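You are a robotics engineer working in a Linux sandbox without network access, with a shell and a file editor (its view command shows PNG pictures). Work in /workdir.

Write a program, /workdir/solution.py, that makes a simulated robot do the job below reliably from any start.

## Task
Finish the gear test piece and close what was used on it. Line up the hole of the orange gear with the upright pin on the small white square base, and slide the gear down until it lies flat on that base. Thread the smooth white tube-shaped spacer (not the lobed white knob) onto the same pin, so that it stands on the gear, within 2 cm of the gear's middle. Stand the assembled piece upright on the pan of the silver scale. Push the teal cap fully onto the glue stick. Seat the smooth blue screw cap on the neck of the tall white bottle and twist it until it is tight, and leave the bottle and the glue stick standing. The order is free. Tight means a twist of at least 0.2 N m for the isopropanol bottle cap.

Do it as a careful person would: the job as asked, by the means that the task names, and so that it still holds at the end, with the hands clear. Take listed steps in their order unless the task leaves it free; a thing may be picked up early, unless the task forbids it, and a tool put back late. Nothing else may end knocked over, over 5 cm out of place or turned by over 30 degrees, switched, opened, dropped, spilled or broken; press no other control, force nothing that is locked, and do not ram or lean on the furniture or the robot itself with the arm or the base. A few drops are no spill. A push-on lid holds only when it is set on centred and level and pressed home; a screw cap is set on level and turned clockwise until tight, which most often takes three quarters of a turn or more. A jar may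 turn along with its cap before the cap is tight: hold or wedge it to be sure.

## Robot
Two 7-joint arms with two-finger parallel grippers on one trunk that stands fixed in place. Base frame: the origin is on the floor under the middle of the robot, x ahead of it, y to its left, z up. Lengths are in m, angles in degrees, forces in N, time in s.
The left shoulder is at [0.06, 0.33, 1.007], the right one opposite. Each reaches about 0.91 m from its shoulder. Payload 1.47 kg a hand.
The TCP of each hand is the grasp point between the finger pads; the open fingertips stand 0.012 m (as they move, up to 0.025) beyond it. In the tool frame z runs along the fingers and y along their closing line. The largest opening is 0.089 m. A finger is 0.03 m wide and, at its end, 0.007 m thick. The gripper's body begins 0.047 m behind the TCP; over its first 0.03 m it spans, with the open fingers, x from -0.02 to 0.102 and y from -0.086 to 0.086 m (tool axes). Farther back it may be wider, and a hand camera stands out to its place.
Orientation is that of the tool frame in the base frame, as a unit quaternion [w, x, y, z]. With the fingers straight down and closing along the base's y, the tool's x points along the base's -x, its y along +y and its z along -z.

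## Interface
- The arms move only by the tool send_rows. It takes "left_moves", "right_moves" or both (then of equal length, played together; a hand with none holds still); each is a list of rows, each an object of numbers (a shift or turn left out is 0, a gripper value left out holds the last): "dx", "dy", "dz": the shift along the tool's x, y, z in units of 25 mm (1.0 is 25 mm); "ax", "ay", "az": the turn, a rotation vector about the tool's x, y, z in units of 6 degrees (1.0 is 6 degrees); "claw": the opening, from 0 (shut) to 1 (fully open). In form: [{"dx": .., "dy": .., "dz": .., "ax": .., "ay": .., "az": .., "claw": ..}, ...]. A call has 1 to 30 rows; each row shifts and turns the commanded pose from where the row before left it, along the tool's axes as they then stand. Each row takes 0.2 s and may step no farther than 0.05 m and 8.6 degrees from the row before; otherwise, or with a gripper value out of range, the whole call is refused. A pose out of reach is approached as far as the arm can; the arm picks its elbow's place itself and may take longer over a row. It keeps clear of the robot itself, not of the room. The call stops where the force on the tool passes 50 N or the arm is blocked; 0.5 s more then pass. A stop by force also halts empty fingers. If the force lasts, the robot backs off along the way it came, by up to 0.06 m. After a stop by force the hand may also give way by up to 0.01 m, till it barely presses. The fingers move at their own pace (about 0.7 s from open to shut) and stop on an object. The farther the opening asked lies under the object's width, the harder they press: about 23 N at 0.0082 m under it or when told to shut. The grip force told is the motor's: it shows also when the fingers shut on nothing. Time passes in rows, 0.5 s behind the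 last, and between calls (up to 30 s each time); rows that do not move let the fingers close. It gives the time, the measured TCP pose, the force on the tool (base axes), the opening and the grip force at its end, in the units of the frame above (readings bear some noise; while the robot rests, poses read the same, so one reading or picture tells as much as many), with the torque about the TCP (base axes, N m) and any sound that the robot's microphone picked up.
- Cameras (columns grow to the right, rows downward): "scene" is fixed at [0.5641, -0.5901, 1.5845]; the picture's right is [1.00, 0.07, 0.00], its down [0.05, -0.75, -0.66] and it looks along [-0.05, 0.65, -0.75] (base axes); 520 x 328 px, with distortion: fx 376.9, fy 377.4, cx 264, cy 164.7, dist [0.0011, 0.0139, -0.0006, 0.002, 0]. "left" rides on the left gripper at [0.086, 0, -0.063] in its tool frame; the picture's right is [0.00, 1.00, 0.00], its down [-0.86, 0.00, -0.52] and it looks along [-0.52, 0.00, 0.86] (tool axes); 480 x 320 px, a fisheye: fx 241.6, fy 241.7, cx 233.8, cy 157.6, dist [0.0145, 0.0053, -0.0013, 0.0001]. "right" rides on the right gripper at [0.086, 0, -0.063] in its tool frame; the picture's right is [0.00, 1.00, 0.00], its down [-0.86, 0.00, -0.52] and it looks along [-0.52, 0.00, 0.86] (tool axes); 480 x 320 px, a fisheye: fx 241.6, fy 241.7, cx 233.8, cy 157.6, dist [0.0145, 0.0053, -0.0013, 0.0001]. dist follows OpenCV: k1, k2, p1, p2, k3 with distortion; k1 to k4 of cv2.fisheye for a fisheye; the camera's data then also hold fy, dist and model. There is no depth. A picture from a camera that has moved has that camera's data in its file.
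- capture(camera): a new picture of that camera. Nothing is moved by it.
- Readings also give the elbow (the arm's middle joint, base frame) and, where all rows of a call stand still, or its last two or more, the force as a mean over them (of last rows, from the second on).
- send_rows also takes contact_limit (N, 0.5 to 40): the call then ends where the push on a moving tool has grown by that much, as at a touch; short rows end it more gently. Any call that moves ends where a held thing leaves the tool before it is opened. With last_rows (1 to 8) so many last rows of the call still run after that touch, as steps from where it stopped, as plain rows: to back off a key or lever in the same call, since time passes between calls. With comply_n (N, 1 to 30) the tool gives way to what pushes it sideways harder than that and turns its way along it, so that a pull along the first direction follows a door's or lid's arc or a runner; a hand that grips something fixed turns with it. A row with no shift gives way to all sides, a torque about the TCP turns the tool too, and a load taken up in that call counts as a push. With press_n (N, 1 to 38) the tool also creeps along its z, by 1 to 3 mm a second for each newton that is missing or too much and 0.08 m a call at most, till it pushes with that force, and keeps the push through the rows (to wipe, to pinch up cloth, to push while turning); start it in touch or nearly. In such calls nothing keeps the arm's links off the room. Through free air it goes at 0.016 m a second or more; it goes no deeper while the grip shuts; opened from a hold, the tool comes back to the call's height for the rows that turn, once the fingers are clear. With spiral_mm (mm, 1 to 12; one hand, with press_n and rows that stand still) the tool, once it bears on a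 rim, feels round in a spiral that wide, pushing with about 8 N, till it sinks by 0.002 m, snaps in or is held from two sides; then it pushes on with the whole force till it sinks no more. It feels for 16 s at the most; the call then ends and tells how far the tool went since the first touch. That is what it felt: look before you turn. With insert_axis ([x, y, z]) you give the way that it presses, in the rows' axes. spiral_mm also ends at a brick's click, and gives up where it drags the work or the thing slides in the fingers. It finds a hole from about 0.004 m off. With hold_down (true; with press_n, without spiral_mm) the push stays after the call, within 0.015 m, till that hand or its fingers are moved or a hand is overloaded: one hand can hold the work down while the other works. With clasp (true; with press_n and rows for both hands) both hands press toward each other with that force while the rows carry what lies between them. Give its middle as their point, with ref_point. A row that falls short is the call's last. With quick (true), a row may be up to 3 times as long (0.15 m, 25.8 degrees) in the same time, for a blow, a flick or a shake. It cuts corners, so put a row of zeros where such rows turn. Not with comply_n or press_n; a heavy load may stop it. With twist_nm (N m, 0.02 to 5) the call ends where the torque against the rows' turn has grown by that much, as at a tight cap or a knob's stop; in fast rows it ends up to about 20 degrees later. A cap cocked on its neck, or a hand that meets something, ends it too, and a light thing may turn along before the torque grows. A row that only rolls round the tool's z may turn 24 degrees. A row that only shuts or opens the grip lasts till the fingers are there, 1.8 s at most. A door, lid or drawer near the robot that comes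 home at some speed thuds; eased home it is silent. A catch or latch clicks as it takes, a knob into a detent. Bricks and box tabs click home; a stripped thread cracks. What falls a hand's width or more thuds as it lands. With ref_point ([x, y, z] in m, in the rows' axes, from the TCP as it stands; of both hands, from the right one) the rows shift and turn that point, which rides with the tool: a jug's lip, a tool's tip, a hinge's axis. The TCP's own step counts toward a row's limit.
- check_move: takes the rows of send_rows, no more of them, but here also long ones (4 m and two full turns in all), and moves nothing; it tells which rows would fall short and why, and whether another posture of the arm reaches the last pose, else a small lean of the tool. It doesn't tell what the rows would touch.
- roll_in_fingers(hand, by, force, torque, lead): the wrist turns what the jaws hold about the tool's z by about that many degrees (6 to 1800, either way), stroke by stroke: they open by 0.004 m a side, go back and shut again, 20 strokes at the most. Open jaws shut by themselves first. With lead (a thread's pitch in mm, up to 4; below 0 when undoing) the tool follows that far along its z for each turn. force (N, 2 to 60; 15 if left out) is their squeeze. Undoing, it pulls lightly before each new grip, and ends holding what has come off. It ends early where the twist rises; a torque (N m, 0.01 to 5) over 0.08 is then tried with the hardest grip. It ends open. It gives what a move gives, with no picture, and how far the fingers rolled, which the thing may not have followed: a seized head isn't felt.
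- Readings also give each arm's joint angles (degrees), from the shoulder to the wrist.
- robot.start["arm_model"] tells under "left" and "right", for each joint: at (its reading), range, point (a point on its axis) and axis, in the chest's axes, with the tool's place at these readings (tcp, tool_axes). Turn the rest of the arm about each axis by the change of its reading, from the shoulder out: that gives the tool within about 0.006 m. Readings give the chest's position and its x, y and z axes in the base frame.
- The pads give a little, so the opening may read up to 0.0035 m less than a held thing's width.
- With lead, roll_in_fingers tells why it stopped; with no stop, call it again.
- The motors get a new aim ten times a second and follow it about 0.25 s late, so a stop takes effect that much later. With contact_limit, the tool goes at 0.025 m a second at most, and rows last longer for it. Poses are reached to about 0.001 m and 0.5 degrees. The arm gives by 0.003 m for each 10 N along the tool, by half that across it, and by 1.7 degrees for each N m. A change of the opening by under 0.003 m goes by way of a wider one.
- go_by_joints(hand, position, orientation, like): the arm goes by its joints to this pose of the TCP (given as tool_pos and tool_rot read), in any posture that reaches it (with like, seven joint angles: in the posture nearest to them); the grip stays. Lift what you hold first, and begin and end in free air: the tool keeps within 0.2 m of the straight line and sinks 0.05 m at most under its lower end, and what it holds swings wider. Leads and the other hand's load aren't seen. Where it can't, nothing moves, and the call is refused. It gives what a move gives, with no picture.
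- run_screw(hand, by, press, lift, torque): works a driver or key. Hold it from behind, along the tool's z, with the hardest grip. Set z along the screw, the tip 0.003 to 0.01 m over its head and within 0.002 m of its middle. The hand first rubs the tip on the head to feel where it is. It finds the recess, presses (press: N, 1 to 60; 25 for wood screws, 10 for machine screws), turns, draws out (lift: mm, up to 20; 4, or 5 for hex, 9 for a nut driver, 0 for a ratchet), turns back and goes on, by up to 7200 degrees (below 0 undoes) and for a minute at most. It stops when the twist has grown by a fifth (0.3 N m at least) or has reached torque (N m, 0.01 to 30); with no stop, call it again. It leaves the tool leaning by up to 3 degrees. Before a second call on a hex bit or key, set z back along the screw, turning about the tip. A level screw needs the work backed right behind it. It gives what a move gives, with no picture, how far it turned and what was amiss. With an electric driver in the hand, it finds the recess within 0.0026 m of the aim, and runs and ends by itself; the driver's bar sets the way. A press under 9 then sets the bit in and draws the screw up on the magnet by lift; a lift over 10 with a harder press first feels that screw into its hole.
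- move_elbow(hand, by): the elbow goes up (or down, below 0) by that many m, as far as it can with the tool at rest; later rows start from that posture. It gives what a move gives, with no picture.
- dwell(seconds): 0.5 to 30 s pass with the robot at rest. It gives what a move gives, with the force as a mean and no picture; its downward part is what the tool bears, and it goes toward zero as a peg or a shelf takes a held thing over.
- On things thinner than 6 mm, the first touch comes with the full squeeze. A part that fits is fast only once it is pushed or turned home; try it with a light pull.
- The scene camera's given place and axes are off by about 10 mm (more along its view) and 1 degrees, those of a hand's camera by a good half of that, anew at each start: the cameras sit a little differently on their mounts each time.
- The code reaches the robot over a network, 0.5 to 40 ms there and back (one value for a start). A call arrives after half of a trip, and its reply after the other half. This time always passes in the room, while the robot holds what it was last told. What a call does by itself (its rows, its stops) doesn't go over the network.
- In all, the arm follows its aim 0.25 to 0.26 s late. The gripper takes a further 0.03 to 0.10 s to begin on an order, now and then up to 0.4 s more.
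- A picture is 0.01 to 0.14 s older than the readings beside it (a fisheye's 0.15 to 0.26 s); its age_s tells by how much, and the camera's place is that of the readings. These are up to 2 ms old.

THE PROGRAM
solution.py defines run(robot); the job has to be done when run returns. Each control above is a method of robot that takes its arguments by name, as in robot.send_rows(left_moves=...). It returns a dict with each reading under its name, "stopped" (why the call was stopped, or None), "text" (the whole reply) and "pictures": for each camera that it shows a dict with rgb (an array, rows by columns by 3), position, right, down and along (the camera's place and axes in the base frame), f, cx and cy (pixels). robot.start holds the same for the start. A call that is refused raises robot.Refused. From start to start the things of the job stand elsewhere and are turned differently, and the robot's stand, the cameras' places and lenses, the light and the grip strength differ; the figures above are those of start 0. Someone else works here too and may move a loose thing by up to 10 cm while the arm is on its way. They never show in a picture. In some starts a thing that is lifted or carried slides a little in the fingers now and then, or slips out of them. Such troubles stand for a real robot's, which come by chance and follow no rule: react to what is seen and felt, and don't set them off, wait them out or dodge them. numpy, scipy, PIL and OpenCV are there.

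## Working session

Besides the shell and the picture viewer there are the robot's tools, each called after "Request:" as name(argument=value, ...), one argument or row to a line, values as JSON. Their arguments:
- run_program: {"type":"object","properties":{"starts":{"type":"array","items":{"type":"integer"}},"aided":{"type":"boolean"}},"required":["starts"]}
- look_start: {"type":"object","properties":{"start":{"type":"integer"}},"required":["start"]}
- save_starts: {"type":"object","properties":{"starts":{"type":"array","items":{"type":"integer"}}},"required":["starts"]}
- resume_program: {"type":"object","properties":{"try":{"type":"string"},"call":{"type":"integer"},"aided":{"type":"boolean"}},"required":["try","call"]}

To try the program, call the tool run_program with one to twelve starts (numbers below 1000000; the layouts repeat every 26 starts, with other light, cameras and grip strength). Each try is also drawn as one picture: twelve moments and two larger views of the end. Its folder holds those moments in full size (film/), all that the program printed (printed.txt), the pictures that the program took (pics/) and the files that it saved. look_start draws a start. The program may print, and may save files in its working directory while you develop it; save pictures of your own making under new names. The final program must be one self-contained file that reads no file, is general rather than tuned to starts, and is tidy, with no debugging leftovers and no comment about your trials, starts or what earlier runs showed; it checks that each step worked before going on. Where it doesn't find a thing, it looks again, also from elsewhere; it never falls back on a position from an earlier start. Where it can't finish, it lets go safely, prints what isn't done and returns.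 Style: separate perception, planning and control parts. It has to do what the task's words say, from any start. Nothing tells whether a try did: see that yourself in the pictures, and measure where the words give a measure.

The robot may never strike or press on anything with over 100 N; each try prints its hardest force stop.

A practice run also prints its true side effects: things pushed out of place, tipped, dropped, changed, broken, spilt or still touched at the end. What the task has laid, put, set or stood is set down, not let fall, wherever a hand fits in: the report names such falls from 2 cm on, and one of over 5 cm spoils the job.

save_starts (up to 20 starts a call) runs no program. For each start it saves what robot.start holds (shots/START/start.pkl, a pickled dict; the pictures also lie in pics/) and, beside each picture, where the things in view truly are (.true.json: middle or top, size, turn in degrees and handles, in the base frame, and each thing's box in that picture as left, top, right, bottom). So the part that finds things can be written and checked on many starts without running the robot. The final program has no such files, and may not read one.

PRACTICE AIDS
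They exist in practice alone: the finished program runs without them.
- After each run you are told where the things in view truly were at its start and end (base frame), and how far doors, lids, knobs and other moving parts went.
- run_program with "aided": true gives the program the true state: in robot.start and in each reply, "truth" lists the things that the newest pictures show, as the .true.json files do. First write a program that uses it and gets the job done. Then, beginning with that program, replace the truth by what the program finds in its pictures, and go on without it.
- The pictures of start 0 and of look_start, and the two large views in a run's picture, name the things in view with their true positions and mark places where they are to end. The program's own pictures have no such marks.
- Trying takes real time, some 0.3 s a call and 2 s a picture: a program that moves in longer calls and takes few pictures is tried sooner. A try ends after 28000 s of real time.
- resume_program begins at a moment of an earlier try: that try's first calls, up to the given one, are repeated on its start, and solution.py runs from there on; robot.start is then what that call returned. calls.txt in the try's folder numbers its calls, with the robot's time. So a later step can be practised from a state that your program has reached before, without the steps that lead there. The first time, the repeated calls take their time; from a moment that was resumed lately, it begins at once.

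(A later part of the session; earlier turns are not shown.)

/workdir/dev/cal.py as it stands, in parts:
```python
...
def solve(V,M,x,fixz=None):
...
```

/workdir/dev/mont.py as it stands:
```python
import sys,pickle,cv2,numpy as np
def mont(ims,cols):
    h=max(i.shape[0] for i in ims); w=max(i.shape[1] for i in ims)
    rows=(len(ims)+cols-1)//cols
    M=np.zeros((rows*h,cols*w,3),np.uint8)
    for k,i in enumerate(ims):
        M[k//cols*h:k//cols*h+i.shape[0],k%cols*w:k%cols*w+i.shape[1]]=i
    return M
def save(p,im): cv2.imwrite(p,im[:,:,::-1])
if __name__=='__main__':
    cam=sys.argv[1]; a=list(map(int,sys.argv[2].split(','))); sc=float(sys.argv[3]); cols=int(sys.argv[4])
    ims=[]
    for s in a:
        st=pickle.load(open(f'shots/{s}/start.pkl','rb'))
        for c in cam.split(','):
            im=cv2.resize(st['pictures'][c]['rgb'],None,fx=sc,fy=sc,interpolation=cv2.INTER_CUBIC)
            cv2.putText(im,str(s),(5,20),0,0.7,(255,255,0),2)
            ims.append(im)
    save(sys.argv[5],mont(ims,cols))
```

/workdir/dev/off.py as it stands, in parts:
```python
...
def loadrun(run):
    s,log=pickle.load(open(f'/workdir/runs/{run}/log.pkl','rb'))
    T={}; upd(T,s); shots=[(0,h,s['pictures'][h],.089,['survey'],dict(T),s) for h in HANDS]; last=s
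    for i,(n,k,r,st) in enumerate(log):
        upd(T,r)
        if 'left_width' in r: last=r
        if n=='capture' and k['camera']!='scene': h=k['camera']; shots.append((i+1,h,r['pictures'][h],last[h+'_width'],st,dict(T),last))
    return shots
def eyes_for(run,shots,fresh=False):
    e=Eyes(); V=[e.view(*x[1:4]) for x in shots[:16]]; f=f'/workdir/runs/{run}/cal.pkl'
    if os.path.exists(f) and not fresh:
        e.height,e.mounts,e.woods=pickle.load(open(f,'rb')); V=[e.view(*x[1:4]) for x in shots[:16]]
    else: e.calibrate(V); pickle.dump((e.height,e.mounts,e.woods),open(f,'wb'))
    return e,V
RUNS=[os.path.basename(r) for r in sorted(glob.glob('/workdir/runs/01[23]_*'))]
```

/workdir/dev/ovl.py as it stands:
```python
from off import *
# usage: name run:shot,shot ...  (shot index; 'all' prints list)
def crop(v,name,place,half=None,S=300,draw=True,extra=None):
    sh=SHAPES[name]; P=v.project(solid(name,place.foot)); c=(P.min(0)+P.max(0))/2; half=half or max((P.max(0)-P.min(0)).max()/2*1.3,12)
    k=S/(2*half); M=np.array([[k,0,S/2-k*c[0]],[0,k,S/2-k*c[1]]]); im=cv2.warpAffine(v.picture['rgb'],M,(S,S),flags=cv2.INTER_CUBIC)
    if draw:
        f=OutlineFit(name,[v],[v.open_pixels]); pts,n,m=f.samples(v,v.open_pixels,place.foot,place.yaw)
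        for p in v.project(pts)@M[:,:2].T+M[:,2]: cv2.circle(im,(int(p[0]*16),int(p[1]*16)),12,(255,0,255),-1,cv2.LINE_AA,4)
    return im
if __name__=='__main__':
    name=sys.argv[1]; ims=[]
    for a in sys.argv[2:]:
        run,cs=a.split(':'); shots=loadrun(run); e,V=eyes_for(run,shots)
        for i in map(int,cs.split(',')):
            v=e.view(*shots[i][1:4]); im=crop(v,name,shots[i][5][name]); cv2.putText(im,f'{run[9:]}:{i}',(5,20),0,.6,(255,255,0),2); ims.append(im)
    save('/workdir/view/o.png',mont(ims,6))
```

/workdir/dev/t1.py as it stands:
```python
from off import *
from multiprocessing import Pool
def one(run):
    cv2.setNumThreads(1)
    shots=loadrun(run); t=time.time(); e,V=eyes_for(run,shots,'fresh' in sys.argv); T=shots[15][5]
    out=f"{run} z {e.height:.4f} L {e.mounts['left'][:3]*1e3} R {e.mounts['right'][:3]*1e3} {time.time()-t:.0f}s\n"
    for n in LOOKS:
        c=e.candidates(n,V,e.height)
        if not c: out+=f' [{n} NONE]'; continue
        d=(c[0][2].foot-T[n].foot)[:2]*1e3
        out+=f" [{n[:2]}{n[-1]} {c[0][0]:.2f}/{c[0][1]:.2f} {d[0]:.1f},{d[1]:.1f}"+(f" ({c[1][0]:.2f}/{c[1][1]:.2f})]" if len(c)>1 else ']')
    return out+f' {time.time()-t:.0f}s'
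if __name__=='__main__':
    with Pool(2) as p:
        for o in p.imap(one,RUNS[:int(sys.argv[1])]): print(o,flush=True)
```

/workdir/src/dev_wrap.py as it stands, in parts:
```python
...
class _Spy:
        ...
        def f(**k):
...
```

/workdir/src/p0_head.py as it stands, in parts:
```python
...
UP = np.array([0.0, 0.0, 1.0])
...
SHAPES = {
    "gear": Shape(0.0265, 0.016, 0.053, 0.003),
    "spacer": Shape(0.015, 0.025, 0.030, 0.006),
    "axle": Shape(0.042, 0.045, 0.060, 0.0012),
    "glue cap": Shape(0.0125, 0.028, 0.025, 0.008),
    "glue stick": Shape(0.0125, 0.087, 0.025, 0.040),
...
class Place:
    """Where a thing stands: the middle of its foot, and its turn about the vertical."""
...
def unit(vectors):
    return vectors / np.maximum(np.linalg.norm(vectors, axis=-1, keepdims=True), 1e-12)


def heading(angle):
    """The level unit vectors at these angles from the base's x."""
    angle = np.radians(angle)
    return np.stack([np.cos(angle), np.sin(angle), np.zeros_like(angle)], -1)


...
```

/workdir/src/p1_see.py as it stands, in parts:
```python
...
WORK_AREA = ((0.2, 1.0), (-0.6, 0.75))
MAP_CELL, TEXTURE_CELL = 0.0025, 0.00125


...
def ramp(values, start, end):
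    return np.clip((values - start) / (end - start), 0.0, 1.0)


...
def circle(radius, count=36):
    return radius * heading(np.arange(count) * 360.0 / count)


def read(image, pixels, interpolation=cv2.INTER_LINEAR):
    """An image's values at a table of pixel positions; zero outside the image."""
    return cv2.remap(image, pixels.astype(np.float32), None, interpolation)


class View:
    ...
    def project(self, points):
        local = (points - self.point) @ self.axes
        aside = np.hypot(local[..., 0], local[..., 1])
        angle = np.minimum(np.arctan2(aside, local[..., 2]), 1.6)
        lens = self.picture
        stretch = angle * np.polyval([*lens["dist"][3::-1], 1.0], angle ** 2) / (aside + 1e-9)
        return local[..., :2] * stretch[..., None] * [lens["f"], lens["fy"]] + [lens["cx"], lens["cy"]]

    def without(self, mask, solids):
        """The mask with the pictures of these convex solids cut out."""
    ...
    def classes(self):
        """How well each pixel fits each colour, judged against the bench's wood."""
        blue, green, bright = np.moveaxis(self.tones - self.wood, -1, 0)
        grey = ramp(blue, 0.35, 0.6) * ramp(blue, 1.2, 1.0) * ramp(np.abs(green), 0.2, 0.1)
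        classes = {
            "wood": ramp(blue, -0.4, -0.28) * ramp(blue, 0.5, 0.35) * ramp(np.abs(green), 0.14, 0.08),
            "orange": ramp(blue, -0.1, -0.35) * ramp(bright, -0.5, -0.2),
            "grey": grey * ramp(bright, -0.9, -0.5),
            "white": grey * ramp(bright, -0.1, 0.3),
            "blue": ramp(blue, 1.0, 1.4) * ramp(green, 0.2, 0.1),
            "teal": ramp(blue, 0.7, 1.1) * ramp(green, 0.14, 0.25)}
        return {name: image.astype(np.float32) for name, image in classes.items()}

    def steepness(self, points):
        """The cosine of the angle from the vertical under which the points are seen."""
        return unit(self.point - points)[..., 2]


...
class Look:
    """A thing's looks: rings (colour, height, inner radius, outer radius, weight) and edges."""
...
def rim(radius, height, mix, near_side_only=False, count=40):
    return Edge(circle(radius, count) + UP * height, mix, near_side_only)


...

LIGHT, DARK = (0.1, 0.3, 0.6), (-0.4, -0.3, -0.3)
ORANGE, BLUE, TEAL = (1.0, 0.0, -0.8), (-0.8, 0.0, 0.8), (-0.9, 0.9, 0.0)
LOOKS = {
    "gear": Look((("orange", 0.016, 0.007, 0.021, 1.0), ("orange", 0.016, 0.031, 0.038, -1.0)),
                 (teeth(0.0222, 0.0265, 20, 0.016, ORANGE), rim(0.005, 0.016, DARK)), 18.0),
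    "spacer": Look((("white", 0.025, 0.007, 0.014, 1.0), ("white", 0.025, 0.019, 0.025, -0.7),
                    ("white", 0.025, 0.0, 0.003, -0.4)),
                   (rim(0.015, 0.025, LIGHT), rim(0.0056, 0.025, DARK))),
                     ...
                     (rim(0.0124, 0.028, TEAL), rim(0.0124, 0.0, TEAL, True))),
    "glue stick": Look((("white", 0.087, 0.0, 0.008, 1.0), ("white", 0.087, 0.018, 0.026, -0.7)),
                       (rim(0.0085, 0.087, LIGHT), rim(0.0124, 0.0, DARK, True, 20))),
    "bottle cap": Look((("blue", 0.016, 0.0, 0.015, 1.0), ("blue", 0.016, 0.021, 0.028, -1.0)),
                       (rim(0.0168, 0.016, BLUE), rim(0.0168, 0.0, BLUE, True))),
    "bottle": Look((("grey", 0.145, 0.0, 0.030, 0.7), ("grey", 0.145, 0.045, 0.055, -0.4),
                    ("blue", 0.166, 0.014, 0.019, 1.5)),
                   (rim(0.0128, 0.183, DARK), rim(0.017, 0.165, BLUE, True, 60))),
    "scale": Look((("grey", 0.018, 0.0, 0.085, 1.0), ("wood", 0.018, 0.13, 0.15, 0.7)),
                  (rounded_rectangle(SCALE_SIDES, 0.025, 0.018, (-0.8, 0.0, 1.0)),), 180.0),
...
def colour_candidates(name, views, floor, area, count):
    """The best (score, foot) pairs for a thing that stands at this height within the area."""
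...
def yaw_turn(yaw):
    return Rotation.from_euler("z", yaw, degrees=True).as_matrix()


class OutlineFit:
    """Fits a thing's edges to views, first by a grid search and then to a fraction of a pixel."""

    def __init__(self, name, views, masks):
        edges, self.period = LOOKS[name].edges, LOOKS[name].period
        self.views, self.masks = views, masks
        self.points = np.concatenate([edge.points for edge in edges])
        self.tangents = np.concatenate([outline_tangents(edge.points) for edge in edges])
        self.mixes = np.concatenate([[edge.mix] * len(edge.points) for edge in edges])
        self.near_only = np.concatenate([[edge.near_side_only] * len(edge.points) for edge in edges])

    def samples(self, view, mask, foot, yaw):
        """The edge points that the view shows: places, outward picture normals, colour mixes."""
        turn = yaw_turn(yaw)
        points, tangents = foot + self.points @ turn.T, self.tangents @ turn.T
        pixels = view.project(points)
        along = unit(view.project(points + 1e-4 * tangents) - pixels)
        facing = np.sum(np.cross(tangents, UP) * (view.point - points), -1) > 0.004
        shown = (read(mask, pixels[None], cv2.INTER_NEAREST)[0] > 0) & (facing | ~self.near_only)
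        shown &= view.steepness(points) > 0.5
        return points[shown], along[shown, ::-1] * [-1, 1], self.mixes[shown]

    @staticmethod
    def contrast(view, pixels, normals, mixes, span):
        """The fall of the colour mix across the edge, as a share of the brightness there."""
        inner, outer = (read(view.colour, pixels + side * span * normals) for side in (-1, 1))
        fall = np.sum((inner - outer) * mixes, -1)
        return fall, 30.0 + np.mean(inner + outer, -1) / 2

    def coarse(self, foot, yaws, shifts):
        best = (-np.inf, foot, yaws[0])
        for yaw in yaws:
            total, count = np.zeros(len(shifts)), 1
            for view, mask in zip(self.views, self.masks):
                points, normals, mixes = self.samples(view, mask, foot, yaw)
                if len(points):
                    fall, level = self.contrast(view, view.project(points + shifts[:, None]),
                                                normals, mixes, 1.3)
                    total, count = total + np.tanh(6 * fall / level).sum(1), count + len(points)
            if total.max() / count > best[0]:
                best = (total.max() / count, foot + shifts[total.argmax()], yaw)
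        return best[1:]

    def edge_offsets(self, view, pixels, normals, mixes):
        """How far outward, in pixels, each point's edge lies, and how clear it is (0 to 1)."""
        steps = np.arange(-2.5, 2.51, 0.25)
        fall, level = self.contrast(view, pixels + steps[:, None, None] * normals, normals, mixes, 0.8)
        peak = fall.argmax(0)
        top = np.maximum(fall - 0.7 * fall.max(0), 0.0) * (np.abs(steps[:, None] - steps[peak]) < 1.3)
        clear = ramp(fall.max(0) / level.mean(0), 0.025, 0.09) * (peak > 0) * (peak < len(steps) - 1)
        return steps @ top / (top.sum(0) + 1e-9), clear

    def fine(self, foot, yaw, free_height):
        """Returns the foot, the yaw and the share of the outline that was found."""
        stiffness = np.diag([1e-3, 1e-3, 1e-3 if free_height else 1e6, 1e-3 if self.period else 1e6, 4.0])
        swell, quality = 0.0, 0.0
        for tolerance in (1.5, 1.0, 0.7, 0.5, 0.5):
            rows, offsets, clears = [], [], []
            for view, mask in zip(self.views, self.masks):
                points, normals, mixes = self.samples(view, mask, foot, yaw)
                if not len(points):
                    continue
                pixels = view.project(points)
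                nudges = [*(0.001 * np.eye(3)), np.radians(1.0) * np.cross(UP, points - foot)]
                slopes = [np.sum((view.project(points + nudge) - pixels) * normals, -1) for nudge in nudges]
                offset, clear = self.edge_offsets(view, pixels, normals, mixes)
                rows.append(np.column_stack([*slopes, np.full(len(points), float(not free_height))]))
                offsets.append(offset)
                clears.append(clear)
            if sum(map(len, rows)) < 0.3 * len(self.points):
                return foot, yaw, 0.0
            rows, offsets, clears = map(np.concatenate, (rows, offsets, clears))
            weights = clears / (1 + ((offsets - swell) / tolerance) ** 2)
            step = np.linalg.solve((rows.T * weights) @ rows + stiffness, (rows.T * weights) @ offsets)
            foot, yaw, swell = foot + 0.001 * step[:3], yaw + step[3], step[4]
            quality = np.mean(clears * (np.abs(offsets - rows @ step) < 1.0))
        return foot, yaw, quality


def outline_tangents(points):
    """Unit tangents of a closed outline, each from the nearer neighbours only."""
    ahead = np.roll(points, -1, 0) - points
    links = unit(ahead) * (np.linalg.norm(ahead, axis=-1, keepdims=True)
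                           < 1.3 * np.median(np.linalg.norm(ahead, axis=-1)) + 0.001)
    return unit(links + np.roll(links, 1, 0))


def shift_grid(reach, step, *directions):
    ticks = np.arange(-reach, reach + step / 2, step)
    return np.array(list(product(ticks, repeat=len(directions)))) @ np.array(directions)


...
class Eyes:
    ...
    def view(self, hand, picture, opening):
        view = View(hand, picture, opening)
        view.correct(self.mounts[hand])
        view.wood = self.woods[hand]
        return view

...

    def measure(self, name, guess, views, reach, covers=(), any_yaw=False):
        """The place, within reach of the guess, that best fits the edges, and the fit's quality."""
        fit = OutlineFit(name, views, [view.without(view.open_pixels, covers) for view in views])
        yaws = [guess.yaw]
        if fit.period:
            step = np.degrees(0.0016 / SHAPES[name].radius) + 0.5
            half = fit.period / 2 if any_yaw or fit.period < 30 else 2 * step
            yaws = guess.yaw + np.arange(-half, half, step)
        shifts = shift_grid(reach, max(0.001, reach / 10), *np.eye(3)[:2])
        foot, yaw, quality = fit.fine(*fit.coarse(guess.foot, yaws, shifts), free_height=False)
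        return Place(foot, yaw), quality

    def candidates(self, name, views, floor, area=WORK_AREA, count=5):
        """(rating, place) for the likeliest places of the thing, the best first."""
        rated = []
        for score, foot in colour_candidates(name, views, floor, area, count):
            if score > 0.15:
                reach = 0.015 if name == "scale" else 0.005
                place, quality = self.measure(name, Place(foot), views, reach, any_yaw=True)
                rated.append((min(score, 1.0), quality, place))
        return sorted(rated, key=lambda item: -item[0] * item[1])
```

View /workdir/view/o.png

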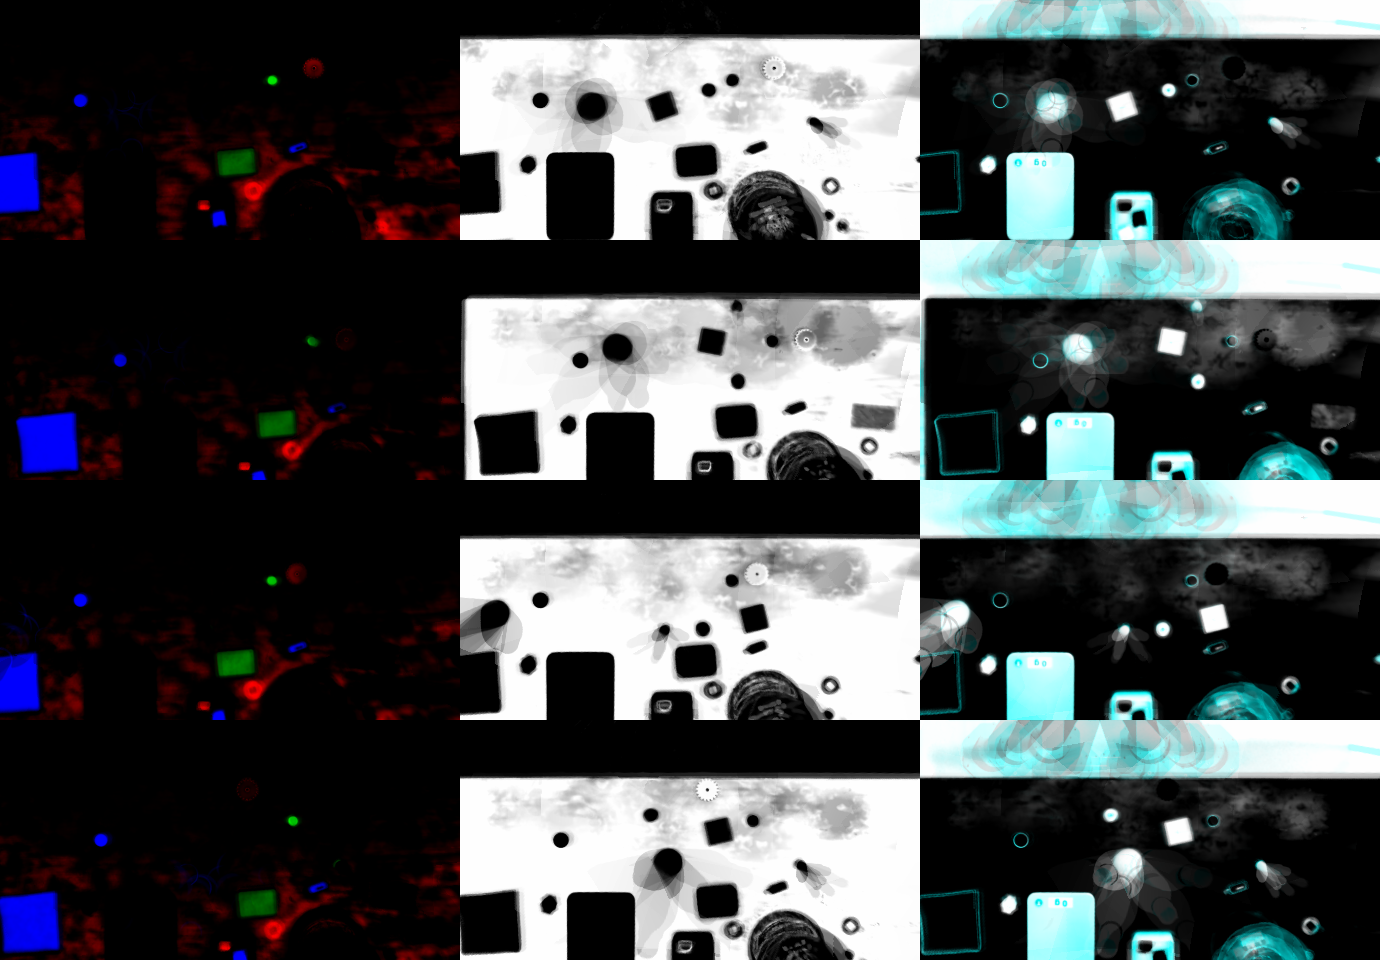

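```bash
cd /workdir/dev; python - <<'E'
from off import *
for run in RUNS:
    shots=loadrun(run); e,V=eyes_for(run,shots); T=shots[15][5]
    o=[]
    for v in V:
        P=T['gear'].foot+UP*.016+circle(.014); Q=T['gear'].foot+UP*.016+circle(.036)
        p,q=v.project(P)[None],v.project(Q)[None]
        if read(v.open_pixels,q,0).min()>0 and v.steepness(P).min()>.6:
            a=np.median(read(v.colour,p)[0],0); b=np.median(read(v.colour,q)[0],0); w=np.median(v.colour[(v.classes['wood']>.5)&(v.open_pixels>0)],0)
            o.append(f"{v.hand[0]}{a.astype(int)}{b.astype(int)}{w.astype(int)}")
    print(run,len(o),*o[:4])
E
```

```text
012_start0 9 l[235 117  48][146  89  53][151  94  58] r[235 123  53][145  94  59][147  98  63] l[234 119  51][147  92  55][157 100  62] r[248 132  61][155 103  66][152 102  66]
012_start5 9 l[188 109  58][112  83  58][135  97  64] r[185 103  61][123  88  66][127  86  56] l[247 159 106][174 137 107][156 122  95] r[196 114  73][127  96  73][115  78  52]
013_start1 10 l[194 107  52][120  83  59][121  84  59] r[203 109  54][130  90  63][117  80  54] l[188 105  56][120  87  65][127  90  65] l[190 122  92][134 114 105][129  98  81]
013_start2 7 l[212 117  65][132  96  71][136  88  55] r[218 121  62][139  97  69][134  90  58] l[207 121  79][140 102  82][140  92  60] l[229 139  94][157 120 100][154 107  77]
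013_start21 8 l[227 126  68][142  98  67][146 100  64] l[230 137  89][160 123  95][157 109  72] l[207 125  83][148 118 102][153 108  74] l[239 156 115][167 138 119][165 123  95]
013_start24 8 l[232 125  66][141  97  68][140  93  60] r[254 151  95][171 122  93][148  98  66] l[229 133  87][154 119  98][139  94  63] l[231 133  82][147 105  82][152 110  84]
013_start3 9 l[231 142  83][153 105  73][160 106  66] r[254 201 155][228 189 168][165 109  72] l[231 154 107][168 129 106][165 112  73] l[228 153 104][160 124  98][170 125  95]
013_start4 6 l[200  97  38][121  74  42][135  84  51] l[190  93  39][116  71  42][127  80  50] l[199 101  48][125  79  52][137  89  57] l[188  97  52][122  78  54][136  91  63]
013_start6 7 l[234 124  75][145 100  77][146  88  53] r[235 129  77][148 105  80][136  85  50] l[221 120  76][143 111  93][137  83  52] l[225 116  67][141  95  73][153  99  69]
013_start7 7 l[254 206 113][216 156 105][230 165 106] r[254 159  87][178 125  84][164 114  74] l[254 210 126][224 173 121][230 169 111] l[254 254 197][254 236 201][252 191 127]
013_start8 8 l[188  95  48][111  72  49][117  72  42] r[201 112  68][121  88  65][117  75  45] l[209 114  70][135 100  82][130  81  50] l[204 105  55][119  78  57][136  91  65]
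013_start9 10 l[216 116  57][134  90  64][138  93  63] r[241 131  68][160 108  74][144  97  67] l[243 136  80][160 112  81][158 109  77] l[221 142 109][167 143 134][148 109  88]
```

```bash
cd /workdir/dev; cat > sel.py <<'E'
from ovl import *
# usage: name step fn-substring [ncols] : shows views whose stack matches
def pick_shots(shots,step,sub):
    return [i for i,s in enumerate(shots) if i>=16 and s[4][1]==step and '/'.join(s[4][2:-2]).endswith(sub)]
if __name__=='__main__':
    name,step,sub=sys.argv[1:4]; ims=[]; k=int(sys.argv[4]); 
    for run in RUNS:
        shots=loadrun(run); e,V=eyes_for(run,shots); I=pick_shots(shots,step,sub)
        if not I or len(I)<=k: continue
        i=I[k]; v=e.view(*shots[i][1:4]); im=crop(v,name,shots[i][5][name],draw='nodraw' not in sys.argv); cv2.putText(im,f'{run[9:]}:{i}',(5,20),0,.6,(255,255,0),2); ims.append(im)
    save('/workdir/view/o.png',mont(ims,6))
E
python sel.py "glue stick" cap_glue_stick line_up/approach/observe 0
```

```text
(no output)
```

View /workdir/view/o.png

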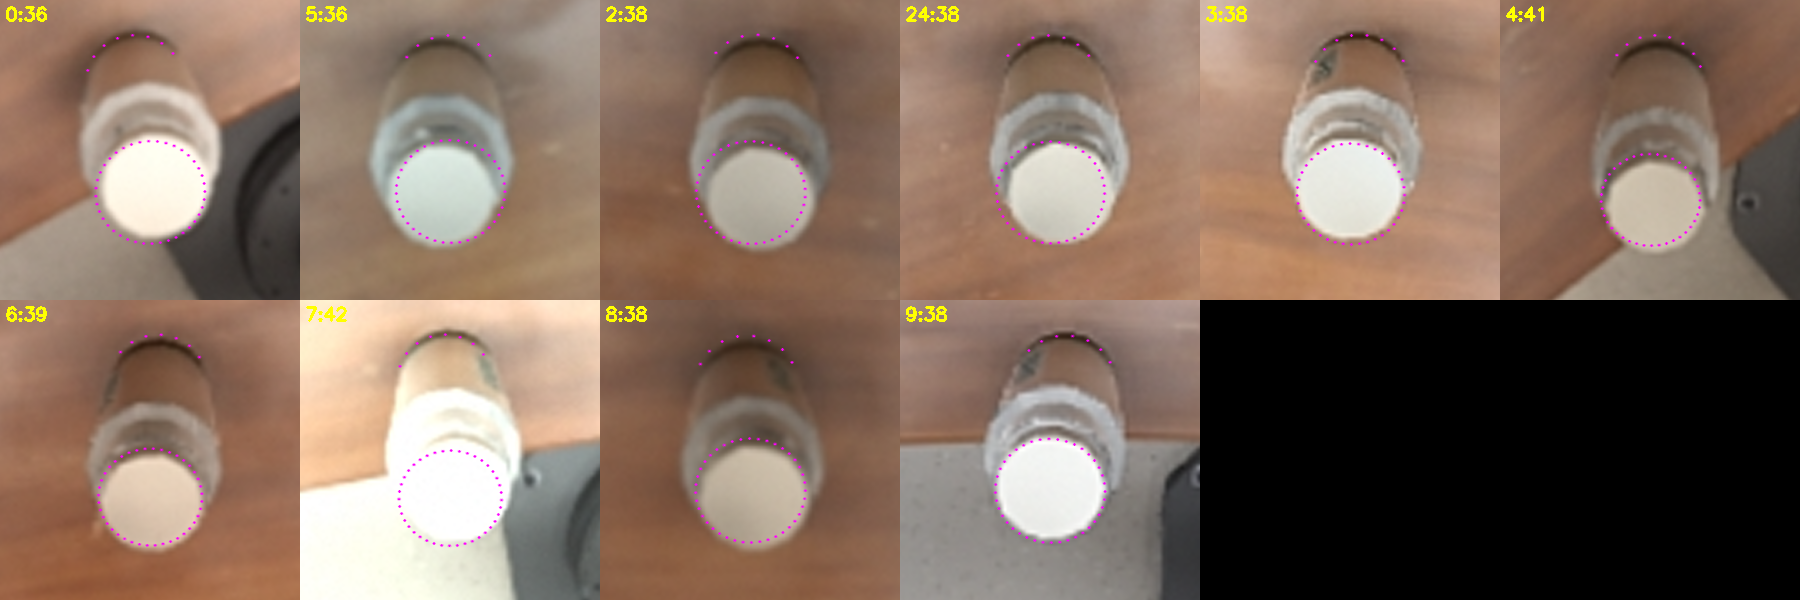

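```bash
cd /workdir; python - <<'E'
import re
s=open('src/p1_see.py').read()
s=s.replace('''        grey = ramp(blue, 0.35, 0.6) * ramp(blue, 1.2, 1.0) * ramp(np.abs(green), 0.2, 0.1)
        classes = {
            "wood": ramp(blue, -0.4, -0.28) * ramp(blue, 0.5, 0.35) * ramp(np.abs(green), 0.14, 0.08),
            "orange": ramp(blue, -0.1, -0.35) * ramp(bright, -0.5, -0.2),
''','''        grey = ramp(blue, 0.35, 0.6) * ramp(blue, 1.2, 1.0) * ramp(np.abs(green), 0.2, 0.1)
        wood = ramp(blue, -0.4, -0.28) * ramp(blue, 0.5, 0.35) * ramp(np.abs(green), 0.14, 0.08)
        warmth = self.colour @ ORANGE
        classes = {
            "wood": wood,
            "orange": ramp(warmth / np.median(warmth[wood >= 0.5 * wood.max()]).clip(20), 0.9, 1.8),
''')
s=s.replace('''ORANGE, BLUE, TEAL = (1.0, 0.0, -0.8), (-0.8, 0.0, 0.8), (-0.9, 0.9, 0.0)
''','').replace('''LIGHT, DARK = (0.1, 0.3, 0.6), (-0.4, -0.3, -0.3)
''','')
s=s.replace('''MAP_CELL, TEXTURE_CELL = 0.0025, 0.00125
''','''WITHIN_REACH = ((0.24, 0.74), (-0.55, 0.65))
MAP_CELL, TEXTURE_CELL = 0.0025, 0.00125

# Mixes of red, green and blue that are high on things of these colours.
LIGHT, DARK = (0.1, 0.3, 0.6), (-0.4, -0.3, -0.3)
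ORANGE, BLUE, TEAL = (0.8, 0.25, -0.9), (-0.8, 0.0, 0.8), (-0.9, 0.9, 0.0)
''')
a=s.index('    "glue stick": Look('); b=s.index('    "bottle cap": Look(')
s=s[:a]+'''    "glue stick": Look((("white", 0.087, 0.0, 0.008, 0.6), ("white", 0.068, 0.0, 0.011, 0.5),
                        ("white", 0.087, 0.018, 0.026, -0.7)),
                       (rim(0.0082, 0.087, LIGHT), rim(0.0124, 0.068, LIGHT, True),
                        rim(0.0124, 0.0, DARK, True, 20))),
'''+s[b:]
a=s.index('    "bottle": Look('); b=s.index('    "scale": Look(')
s=s[:a]+'''    "bottle": Look((("grey", 0.14, 0.0, 0.030, 0.6), ("wood", 0.0, 0.045, 0.06, 0.3),
                    ("wood", 0.0, 0.0, 0.03, -0.5), ("blue", 0.166, 0.014, 0.019, 1.5)),
                   (rim(0.0128, 0.183, DARK), rim(0.017, 0.165, BLUE, True, 60))),
'''+s[b:]
a=s.index('class OutlineFit'); b=s.index('def outline_tangents')
s=s[:a]+'''class OutlineFit:
    """Fits a thing's edges to views, first by a grid search and then to a fraction of a pixel."""

    def __init__(self, name, views, covers=()):
        edges, self.period = LOOKS[name].edges, LOOKS[name].period
        self.views = [(view, view.without(view.open_pixels, covers)) for view in views]
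        self.points = np.concatenate([edge.points for edge in edges])
        self.tangents = np.concatenate([outline_tangents(edge.points) for edge in edges])
        self.owners = np.repeat(np.eye(len(edges)), [len(edge.points) for edge in edges], axis=0)
        self.mixes = self.owners @ [edge.mix for edge in edges]
        self.near_only = self.owners @ [edge.near_side_only for edge in edges] > 0

    def samples(self, foot, yaw):
        """For each view: which edge points it shows, their places and outward picture normals."""
        turn = yaw_turn(yaw)
        points, tangents = foot + self.points @ turn.T, self.tangents @ turn.T
        for view, mask in self.views:
            pixels = view.project(points)
            along = unit(view.project(points + 1e-4 * tangents) - pixels)
            facing = np.sum(np.cross(tangents, UP) * (view.point - points), -1) > 0.004
            shown = (read(mask, pixels[None], cv2.INTER_NEAREST)[0] > 0) & (facing | ~self.near_only)
            shown &= view.steepness(points) > 0.45
            if shown.any():
                yield view, shown, points[shown], along[shown, ::-1] * [-1, 1]

    @staticmethod
    def contrast(view, pixels, normals, mixes, span):
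        """The fall of the colour mix across the edge, and the brightness there."""
        inner, outer = (read(view.colour, pixels + side * span * normals) for side in (-1, 1))
        return np.sum((inner - outer) * mixes, -1), 30.0 + np.mean(inner + outer, -1) / 2

    def coarse(self, foot, yaws, shifts):
        """The (foot, yaw), of these shifts and yaws, at which the edges stand out most."""
        best = (-np.inf, foot, yaws[0])
        for yaw in yaws:
            total, count = np.zeros(len(shifts)), 1
            for view, shown, points, normals in self.samples(foot, yaw):
                pixels = view.project(points + shifts[:, None])
                fall, level = self.contrast(view, pixels, normals, self.mixes[shown], 1.3)
                total, count = total + np.tanh(6 * fall / level).sum(1), count + len(points)
            if total.max() / count > best[0]:
                best = (total.max() / count, foot + shifts[total.argmax()], yaw)
        return best[1:]

    def edge_offsets(self, view, pixels, normals, mixes):
        """How far outward, in pixels, each point's edge lies, and how clear it is (0 to 1)."""
        steps = np.arange(-2.5, 2.51, 0.25)
        fall, level = self.contrast(view, pixels + steps[:, None, None] * normals, normals, mixes, 0.8)
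        peak = fall.argmax(0)
        top = np.maximum(fall - 0.7 * fall.max(0), 0.0) * (np.abs(steps[:, None] - steps[peak]) < 1.3)
        clear = ramp(fall.max(0) / level.mean(0), 0.025, 0.09) * (peak > 0) * (peak < len(steps) - 1)
        return steps @ top / (top.sum(0) + 1e-9), clear

    def fine(self, foot, yaw, free_height=False):
        """The fitted place and the share of the outline that was found there.

        Blur makes an edge look a little wider or narrower than it is, so each edge may swell,
        unless the height is wanted: that shows only in the edges' size.
        """
        stiffness = np.diag([1e-3, 1e-3, 1e-3 if free_height else 1e6, 1e-3 if self.period else 1e6]
                            + [1e6 if free_height else 6.0] * self.owners.shape[1])
        swells, quality = np.zeros(self.owners.shape[1]), 0.0
        for tolerance in (1.5, 1.0, 0.7, 0.5, 0.5):
            found = []
            for view, shown, points, normals in self.samples(foot, yaw):
                pixels = view.project(points)
                nudges = [*(0.001 * np.eye(3)), np.radians(1.0) * np.cross(UP, points - foot)]
                slopes = [np.sum((view.project(points + nudge) - pixels) * normals, -1) for nudge in nudges]
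                found.append((np.column_stack([*slopes, self.owners[shown]]),
                              *self.edge_offsets(view, pixels, normals, self.mixes[shown])))
            if sum(len(rows) for rows, _, _ in found) < 0.25 * len(self.points):
                return Place(foot, yaw), 0.0
            rows, offsets, clears = map(np.concatenate, zip(*found))
            weights = clears / (1 + ((offsets - rows[:, 4:] @ swells) / tolerance) ** 2)
            step = np.linalg.solve((rows.T * weights) @ rows + stiffness, (rows.T * weights) @ offsets)
            foot, yaw, swells = foot + 0.001 * step[:3], yaw + step[3], step[4:]
            quality = np.mean(clears * (np.abs(offsets - rows @ step) < 1.0))
        self.swells = swells
        return Place(foot, yaw), quality


'''+s[b:]
a=s.index('    def measure(')
s=s[:a]+'''    def measure(self, name, guess, views, reach, covers=(), any_yaw=False):
        """The place, within reach of the guess, that best fits the edges, and the fit's quality."""
        fit = self.fit = OutlineFit(name, views, covers)
        yaws = [guess.yaw]
        if fit.period:
            step = np.degrees(0.0016 / SHAPES[name].radius) + 0.5
            half = fit.period / 2 if any_yaw or fit.period < 30 else 2 * step
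            yaws = guess.yaw + np.arange(-half, half, step)
        shifts = shift_grid(reach, max(0.001, reach / 10), *np.eye(3)[:2])
        return fit.fine(*fit.coarse(guess.foot, yaws, shifts))

    def candidates(self, name, views, floor, area, count=4):
        """(rating, place) for the likeliest places of the thing, the best first."""
        rated = []
        for score, foot in colour_candidates(name, views, floor, area, count):
            if score > 0.15:
                reach = 0.015 if name == "scale" else 0.005
                place, quality = self.measure(name, Place(foot), views, reach, any_yaw=True)
                rated.append((min(score, 1.0), quality, place))
        return sorted(rated, key=lambda item: -item[0] * item[1])
'''
open('src/p1_see.py','w').write(s)
E
cd dev; sed -i 's/c=e.candidates(n,V,e.height)/c=e.candidates(n,V,e.height,WORK_AREA if n=="scale" else WITHIN_REACH)/' t1.py
python - <<'E'
s=open('ovl.py').read()
s=s.replace("f=OutlineFit(name,[v],[v.open_pixels]); pts,n,m=f.samples(v,v.open_pixels,place.foot,place.yaw)\n        for p in","f=OutlineFit(name,[v],extra or ()); pts=np.concatenate([x[2] for x in f.samples(place.foot,place.yaw)]+[np.zeros((0,3))])\n        for p in")
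open('ovl.py','w').write(s)
E
OMP_NUM_THREADS=1 python t1.py 12
```

```text
012_start0 z 0.7601 L [-5.98 -2.42 11.97] R [-0.05 -1.95 -0.71] 0s
 [ger 0.88/0.61 0.4,-1.1 (0.17/0.19)] [spr 0.86/1.00 0.7,-1.1 (0.46/0.87)] [axe 0.99/0.98 0.4,-0.5 (0.58/0.25)] [glp 0.76/0.94 0.5,-1.5 (0.24/0.40)] [glk 0.85/0.94 0.6,-0.9 (0.54/0.11)] [bop 0.95/0.86 -0.0,-0.2 (0.50/0.34)] [boe 1.00/0.92 -0.1,-0.2 (0.86/0.19)] [sce 1.00/0.96 -1.5,-0.4 (1.00/0.20)] 24s
012_start5 z 0.7599 L [ 1.7   6.29 -6.89] R [-0.25  3.24 -1.05] 0s
 [ger 0.88/0.59 -0.1,2.0 (0.46/0.18)] [spr 0.78/0.99 -0.2,1.9 (0.48/0.79)] [axe 0.91/0.97 -0.4,2.3 (0.47/0.30)] [glp 0.61/0.93 -0.1,1.7 (0.28/0.37)] [glk 0.92/0.91 -0.3,2.1 (0.67/0.20)] [bop 0.85/0.83 -0.3,1.3 (0.72/0.46)] [boe 0.82/0.86 -0.6,0.6 (0.81/0.05)] [sce 1.00/0.86 -1.2,1.3 (1.00/0.28)] 27s
013_start1 z 0.7595 L [4.36 3.04 1.23] R [ -5.37   5.04 -10.52] 0s
 [ger 0.90/0.54 0.6,-0.1 (0.49/0.22)] [spr 0.86/1.00 0.7,0.6 (0.47/0.90)] [axe 0.96/0.96 0.9,0.4 (0.54/0.23)] [glp 0.75/0.83 0.6,-0.6 (0.32/0.39)] [glk 0.95/0.94 0.3,-0.5 (0.57/0.09)] [bop 0.90/0.90 0.6,0.7 (0.47/0.36)] [boe 0.90/0.95 0.1,-0.5 (0.71/0.07)] [sce 1.00/0.99 -0.3,0.5 (1.00/0.18)] 28s
013_start2 z 0.7604 L [0.09 1.3  1.74] R [ 2.25 -1.15  2.07] 0s
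 [ger 0.83/0.59 -0.3,-1.1 (0.45/0.22)] [spr 0.89/1.00 -0.3,-0.7 (0.53/0.81)] [axe 0.92/0.90 -0.3,-0.6 (0.52/0.22)] [glp 0.75/0.94 -0.3,-1.2 (0.23/0.40)] [glk 0.98/0.94 -0.9,-1.4 (0.57/0.12)] [bop 0.87/0.67 0.2,-0.3 (0.50/0.37)] [boe 0.91/0.93 0.1,-0.6 (0.81/0.13)] [sce 1.00/0.93 -0.7,-0.5 (1.00/0.22)] 34s
013_start21 z 0.7606 L [ 2.16  3.56 -0.33] R [ 0.83 -2.08 -1.47] 0s
 [ger 0.81/0.61 -0.1,-1.7 (0.21/0.15)] [spr 0.80/1.00 -0.4,-1.3 (0.46/0.87)] [axe 0.95/0.99 0.0,-1.4 (0.64/0.29)] [glp 0.63/0.96 -0.3,-1.6 (0.28/0.38)] [glk 0.95/0.92 -0.3,-0.9 (0.55/0.13)] [bop 0.95/0.88 -0.1,-0.1 (0.43/0.36)] [boe 0.96/0.98 0.3,-0.5 (0.91/0.16)] [sce 1.00/0.99 -1.4,-0.2 (1.00/0.16)] 33s
013_start24 z 0.7604 L [-2.35  1.81  2.21] R [ 4.79  1.77 16.16] 0s
 [ger 0.93/0.61 0.2,-1.1 (0.45/0.21)] [spr 0.88/0.89 -0.1,-1.0 (0.51/0.82)] [axe 0.91/0.95 0.0,-0.7 (0.42/0.29)] [glp 0.81/0.96 -0.0,-1.4 (0.24/0.40)] [glk 0.95/0.88 -0.2,-1.0 (0.55/0.12)] [bop 0.88/0.70 0.3,-0.2 (0.49/0.36)] [boe 0.90/0.97 0.3,-0.6 (0.80/0.10)] [sce 1.00/0.97 -0.9,-0.4 (1.00/0.21)] 30s
013_start3 z 0.7598 L [ 3.17 -2.2   5.58] R [4.07 1.14 7.82] 0s
 [ger 0.57/0.56 0.2,1.3] [spr 0.88/1.00 0.0,1.3 (0.45/0.88)] [axe 0.95/0.99 0.3,1.3 (0.66/0.29)] [glp 0.65/0.97 0.2,1.0 (0.24/0.41)] [glk 0.96/0.92 0.3,0.9 (0.56/0.15)] [bop 0.93/0.88 -0.3,1.4 (0.46/0.34)] [boe 0.94/0.98 0.0,1.0 (0.76/0.13)] [sce 1.00/0.95 -1.3,1.2 (1.00/0.18)] 30s
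013_start4 z 0.7601 L [  2.01  -1.42 -11.83] R [ 0.64 -1.65  1.23] 0s
 [ger 0.90/0.60 -1.2,0.2 (0.21/0.16)] [spr 0.89/1.00 -0.7,0.1 (0.51/0.85)] [axe 0.98/0.99 -1.1,0.5 (0.69/0.27)] [glp 0.76/0.94 -1.0,0.0 (0.23/0.38)] [glk 0.84/0.87 -1.0,0.4 (0.54/0.11)] [bop 0.94/0.85 -0.7,-0.1 (0.50/0.38)] [boe 0.96/0.84 -0.7,0.1 (0.89/0.14)] [sce 1.00/0.93 -1.9,-0.4 (1.00/0.15)] 36s
013_start6 z 0.7602 L [ 5.26  0.64 -4.69] R [-0.38  2.84 -1.52] 0s
 [ger 0.91/0.60 -0.6,-0.3 (0.41/0.18)] [spr 0.90/0.99 -0.3,-0.6 (0.54/0.81)] [axe 0.96/0.98 -0.9,-0.4 (0.44/0.27)] [glp 0.66/0.88 -0.8,-0.2] [glk 0.94/0.84 -1.2,0.0 (0.59/0.19)] [bop 0.83/0.86 -0.5,-0.5 (0.76/0.54)] [boe 0.83/0.86 -1.6,0.1 (0.76/0.05)] [sce 1.00/0.91 -1.4,-0.8 (1.00/0.50)] 32s
013_start7 z 0.7599 L [-1.04 -3.38  2.62] R [ 5.72  1.68 -4.64] 0s
 [ger 0.17/0.16 197.6,-1.0 (0.18/0.10)] [spr 0.79/0.96 0.9,-0.9 (0.46/0.83)] [axe 0.87/0.89 1.0,-0.6 (0.57/0.23)] [glp 0.31/0.91 0.9,-1.5 (0.24/0.42)] [glk 0.72/0.59 1.1,-0.8 (0.61/0.13)] [bop 0.77/0.59 0.4,-0.1 (0.49/0.34)] [boe 0.87/0.97 0.7,-0.2 (0.94/0.09)] [sce 1.00/0.98 -0.7,-0.2 (1.00/0.15)] 32s
013_start8 z 0.7600 L [ 0.14  4.95 -3.66] R [ 4.34 -2.5  -7.64] 0s
 [ger 0.94/0.60 -0.8,-0.3 (0.42/0.21)] [spr 0.85/1.00 -0.5,-0.4 (0.52/0.84)] [axe 0.99/0.99 -1.0,-0.2 (0.41/0.24)] [glp 0.80/0.94 -1.1,-0.5 (0.22/0.38)] [glk 0.98/0.86 -1.5,-0.4 (0.55/0.14)] [bop 0.92/0.84 -0.6,-0.4 (0.46/0.36)] [boe 0.86/0.93 -0.3,-0.2 (0.79/0.16)] [sce 1.00/0.90 -1.7,-0.4 (1.00/0.20)] 28s
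013_start9 z 0.7600 L [4.26 4.22 1.43] R [ 2.97  3.15 13.78] 0s
 [ger 0.91/0.61 0.6,0.3 (0.45/0.21)] [spr 0.88/1.00 0.3,0.1 (0.48/0.89)] [axe 0.99/0.98 0.5,0.2 (0.40/0.28)] [glp 0.71/0.94 0.8,0.3 (0.27/0.40)] [glk 0.63/0.87 0.6,0.6 (0.53/0.10)] [bop 0.84/0.85 0.3,0.2 (0.46/0.33)] [boe 0.85/0.95 -0.1,0.1 (0.80/0.54)] [sce 1.00/1.00 -0.4,0.2 (1.00/0.21)] 25s
```

```bash
cd /workdir/dev; python - <<'E'
from sel import *
ims=[]
for run in RUNS[:6]+['013_start7']*1:
    if run=='013_start1': continue
    shots=loadrun(run); e,V=eyes_for(run,shots); i=pick_shots(shots,'thread_on_pin','pick/observe')[0]
    v=e.view(*shots[i][1:4]); p,q=e.measure('gear',shots[i][5]['gear'],[v],.004); print(run,q,p.yaw%18,shots[i][5]['gear'].yaw%18,e.fit.swells)
    ims.append(crop(v,'gear',p))
shots=loadrun('013_start7'); e,V=eyes_for('013_start7',shots)
for i in (0,1,2,4,6,8,10,11,12,14,15,16): ims.append(crop(e.view(*shots[i][1:4]),'gear',shots[i][5]['gear'],draw=False))
save('/workdir/view/o.png',mont(ims,6))
E
```

```text
012_start0 0.34093090174049173 4.286835122239026 1.0 [ 0.54 -0.56]
012_start5 0.36155968891939805 0.2498602031991055 10.0 [ 0.46 -0.46]
013_start2 0.3750272699612245 0.27590825077465553 11.0 [ 0.6  -0.39]
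013_start21 0.3537874140130235 12.606130208004586 9.0 [ 0.57 -0.53]
013_start24 0.35747949591676753 6.20496985255771 8.0 [ 0.45 -0.31]
013_start7 0.3401652998128476 8.837115180128592 6.0 [ 0.62 -0.55]
```

View /workdir/view/o.png

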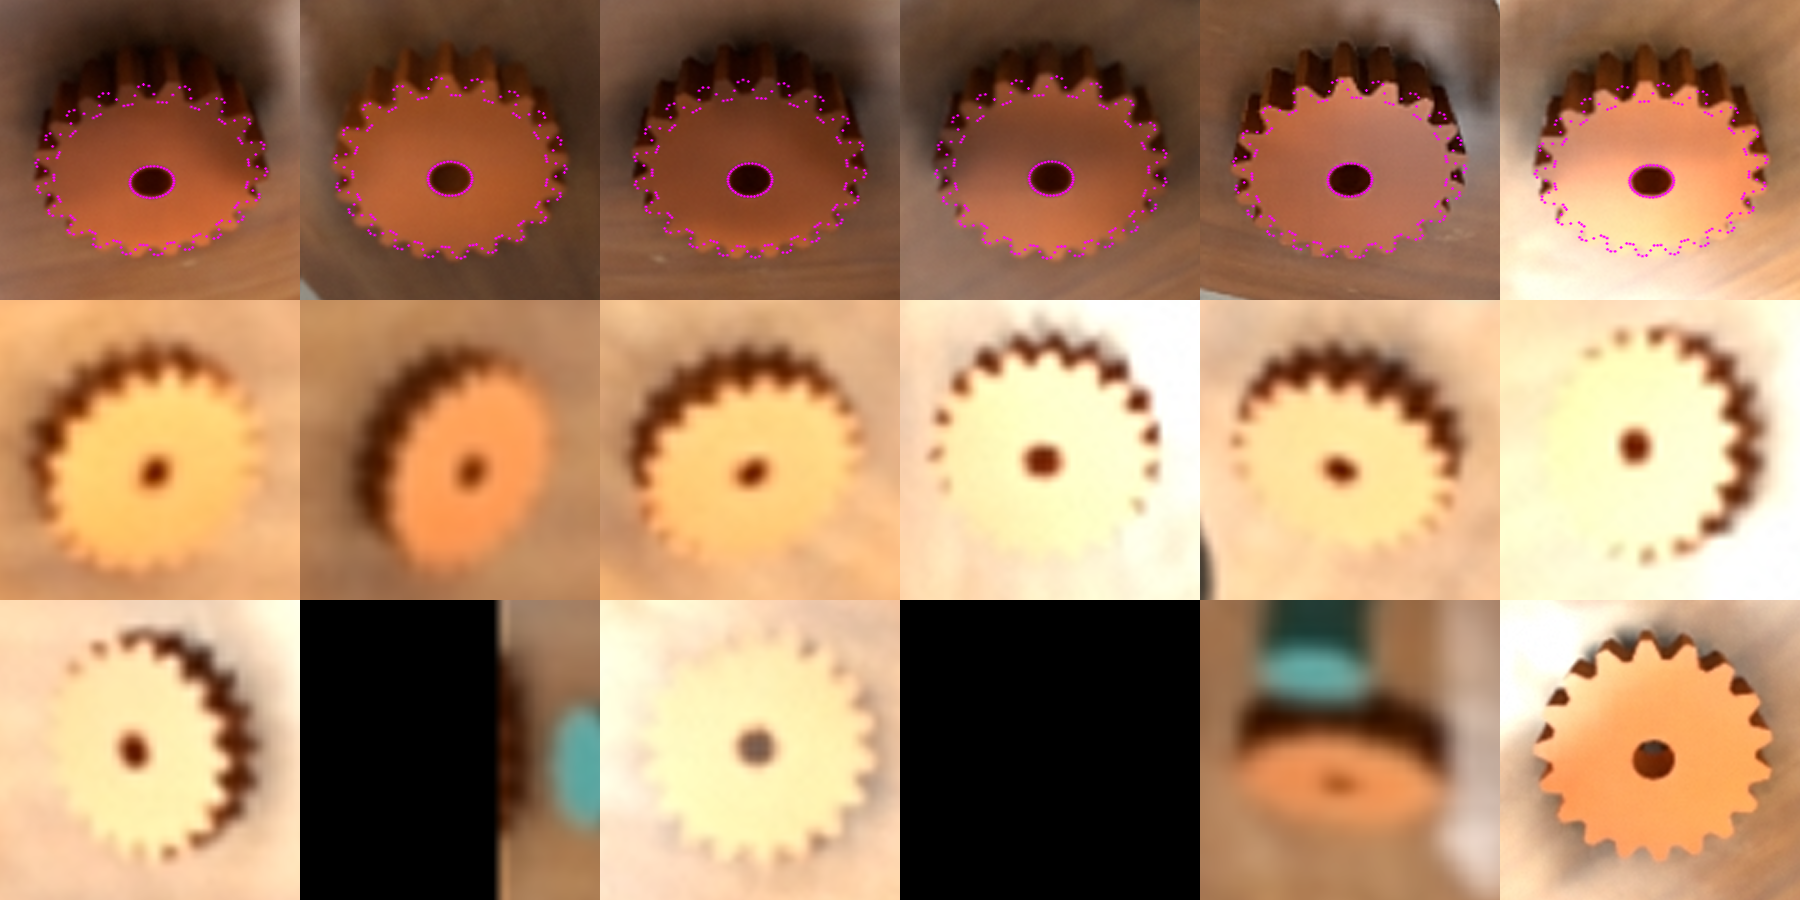

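```bash
cd /workdir/dev; python - <<'E'
from sel import *
for run in ['013_start7','013_start24','013_start3']:
    shots=loadrun(run); e,V=eyes_for(run,shots); i=16
    v=e.view(*shots[i][1:4]); p,q=e.measure('gear',shots[i][5]['gear'],[v],.004)
    A=np.arange(720)*.5; R=np.arange(.019,.030,.0001)
    P=p.foot+UP*.016+R[:,None,None]*heading(A); im=read(v.colour,v.project(P))@[.9,.4,-.8]
    g=-np.gradient(cv2.GaussianBlur(im,(0,0),1.5),axis=0); r=R[g.argmax(0)]; F=np.fft.rfft(r)/720; k=np.argsort(-abs(F[1:]))[:4]+1
    N=k[0]; ph=(A*N+np.degrees(np.angle(F[N])))%360
    print(run,r.mean()*1e3,k,abs(F[k])*2e3,np.array([np.median(r[(ph>=a)&(ph<a+20)]) for a in range(0,360,20)])*1e3)
E
```

```text
013_start7 25.14430555555552 [18 54  1 53] [2.16 0.23 0.14 0.09] [27.1  27.05 26.9  26.15 25.05 24.4  23.5  23.3  23.2  23.2  23.3  23.5  24.2  25.05 25.85 26.8  27.05 27.1 ]
013_start24 24.940138888888857 [18 54  1 36] [2.19 0.33 0.16 0.11] [26.9  26.9  26.8  26.   24.6  23.65 23.3  23.2  23.1  23.1  23.2  23.3  23.6  24.85 26.05 26.65 26.8  26.9 ]
013_start3 24.883194444444406 [18 54 36  1] [2.18 0.3  0.13 0.13] [26.9  26.9  26.65 25.95 24.6  23.6  23.3  23.1  23.1  23.05 23.1  23.2  23.7  24.7  26.   26.65 26.9  26.9 ]
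```

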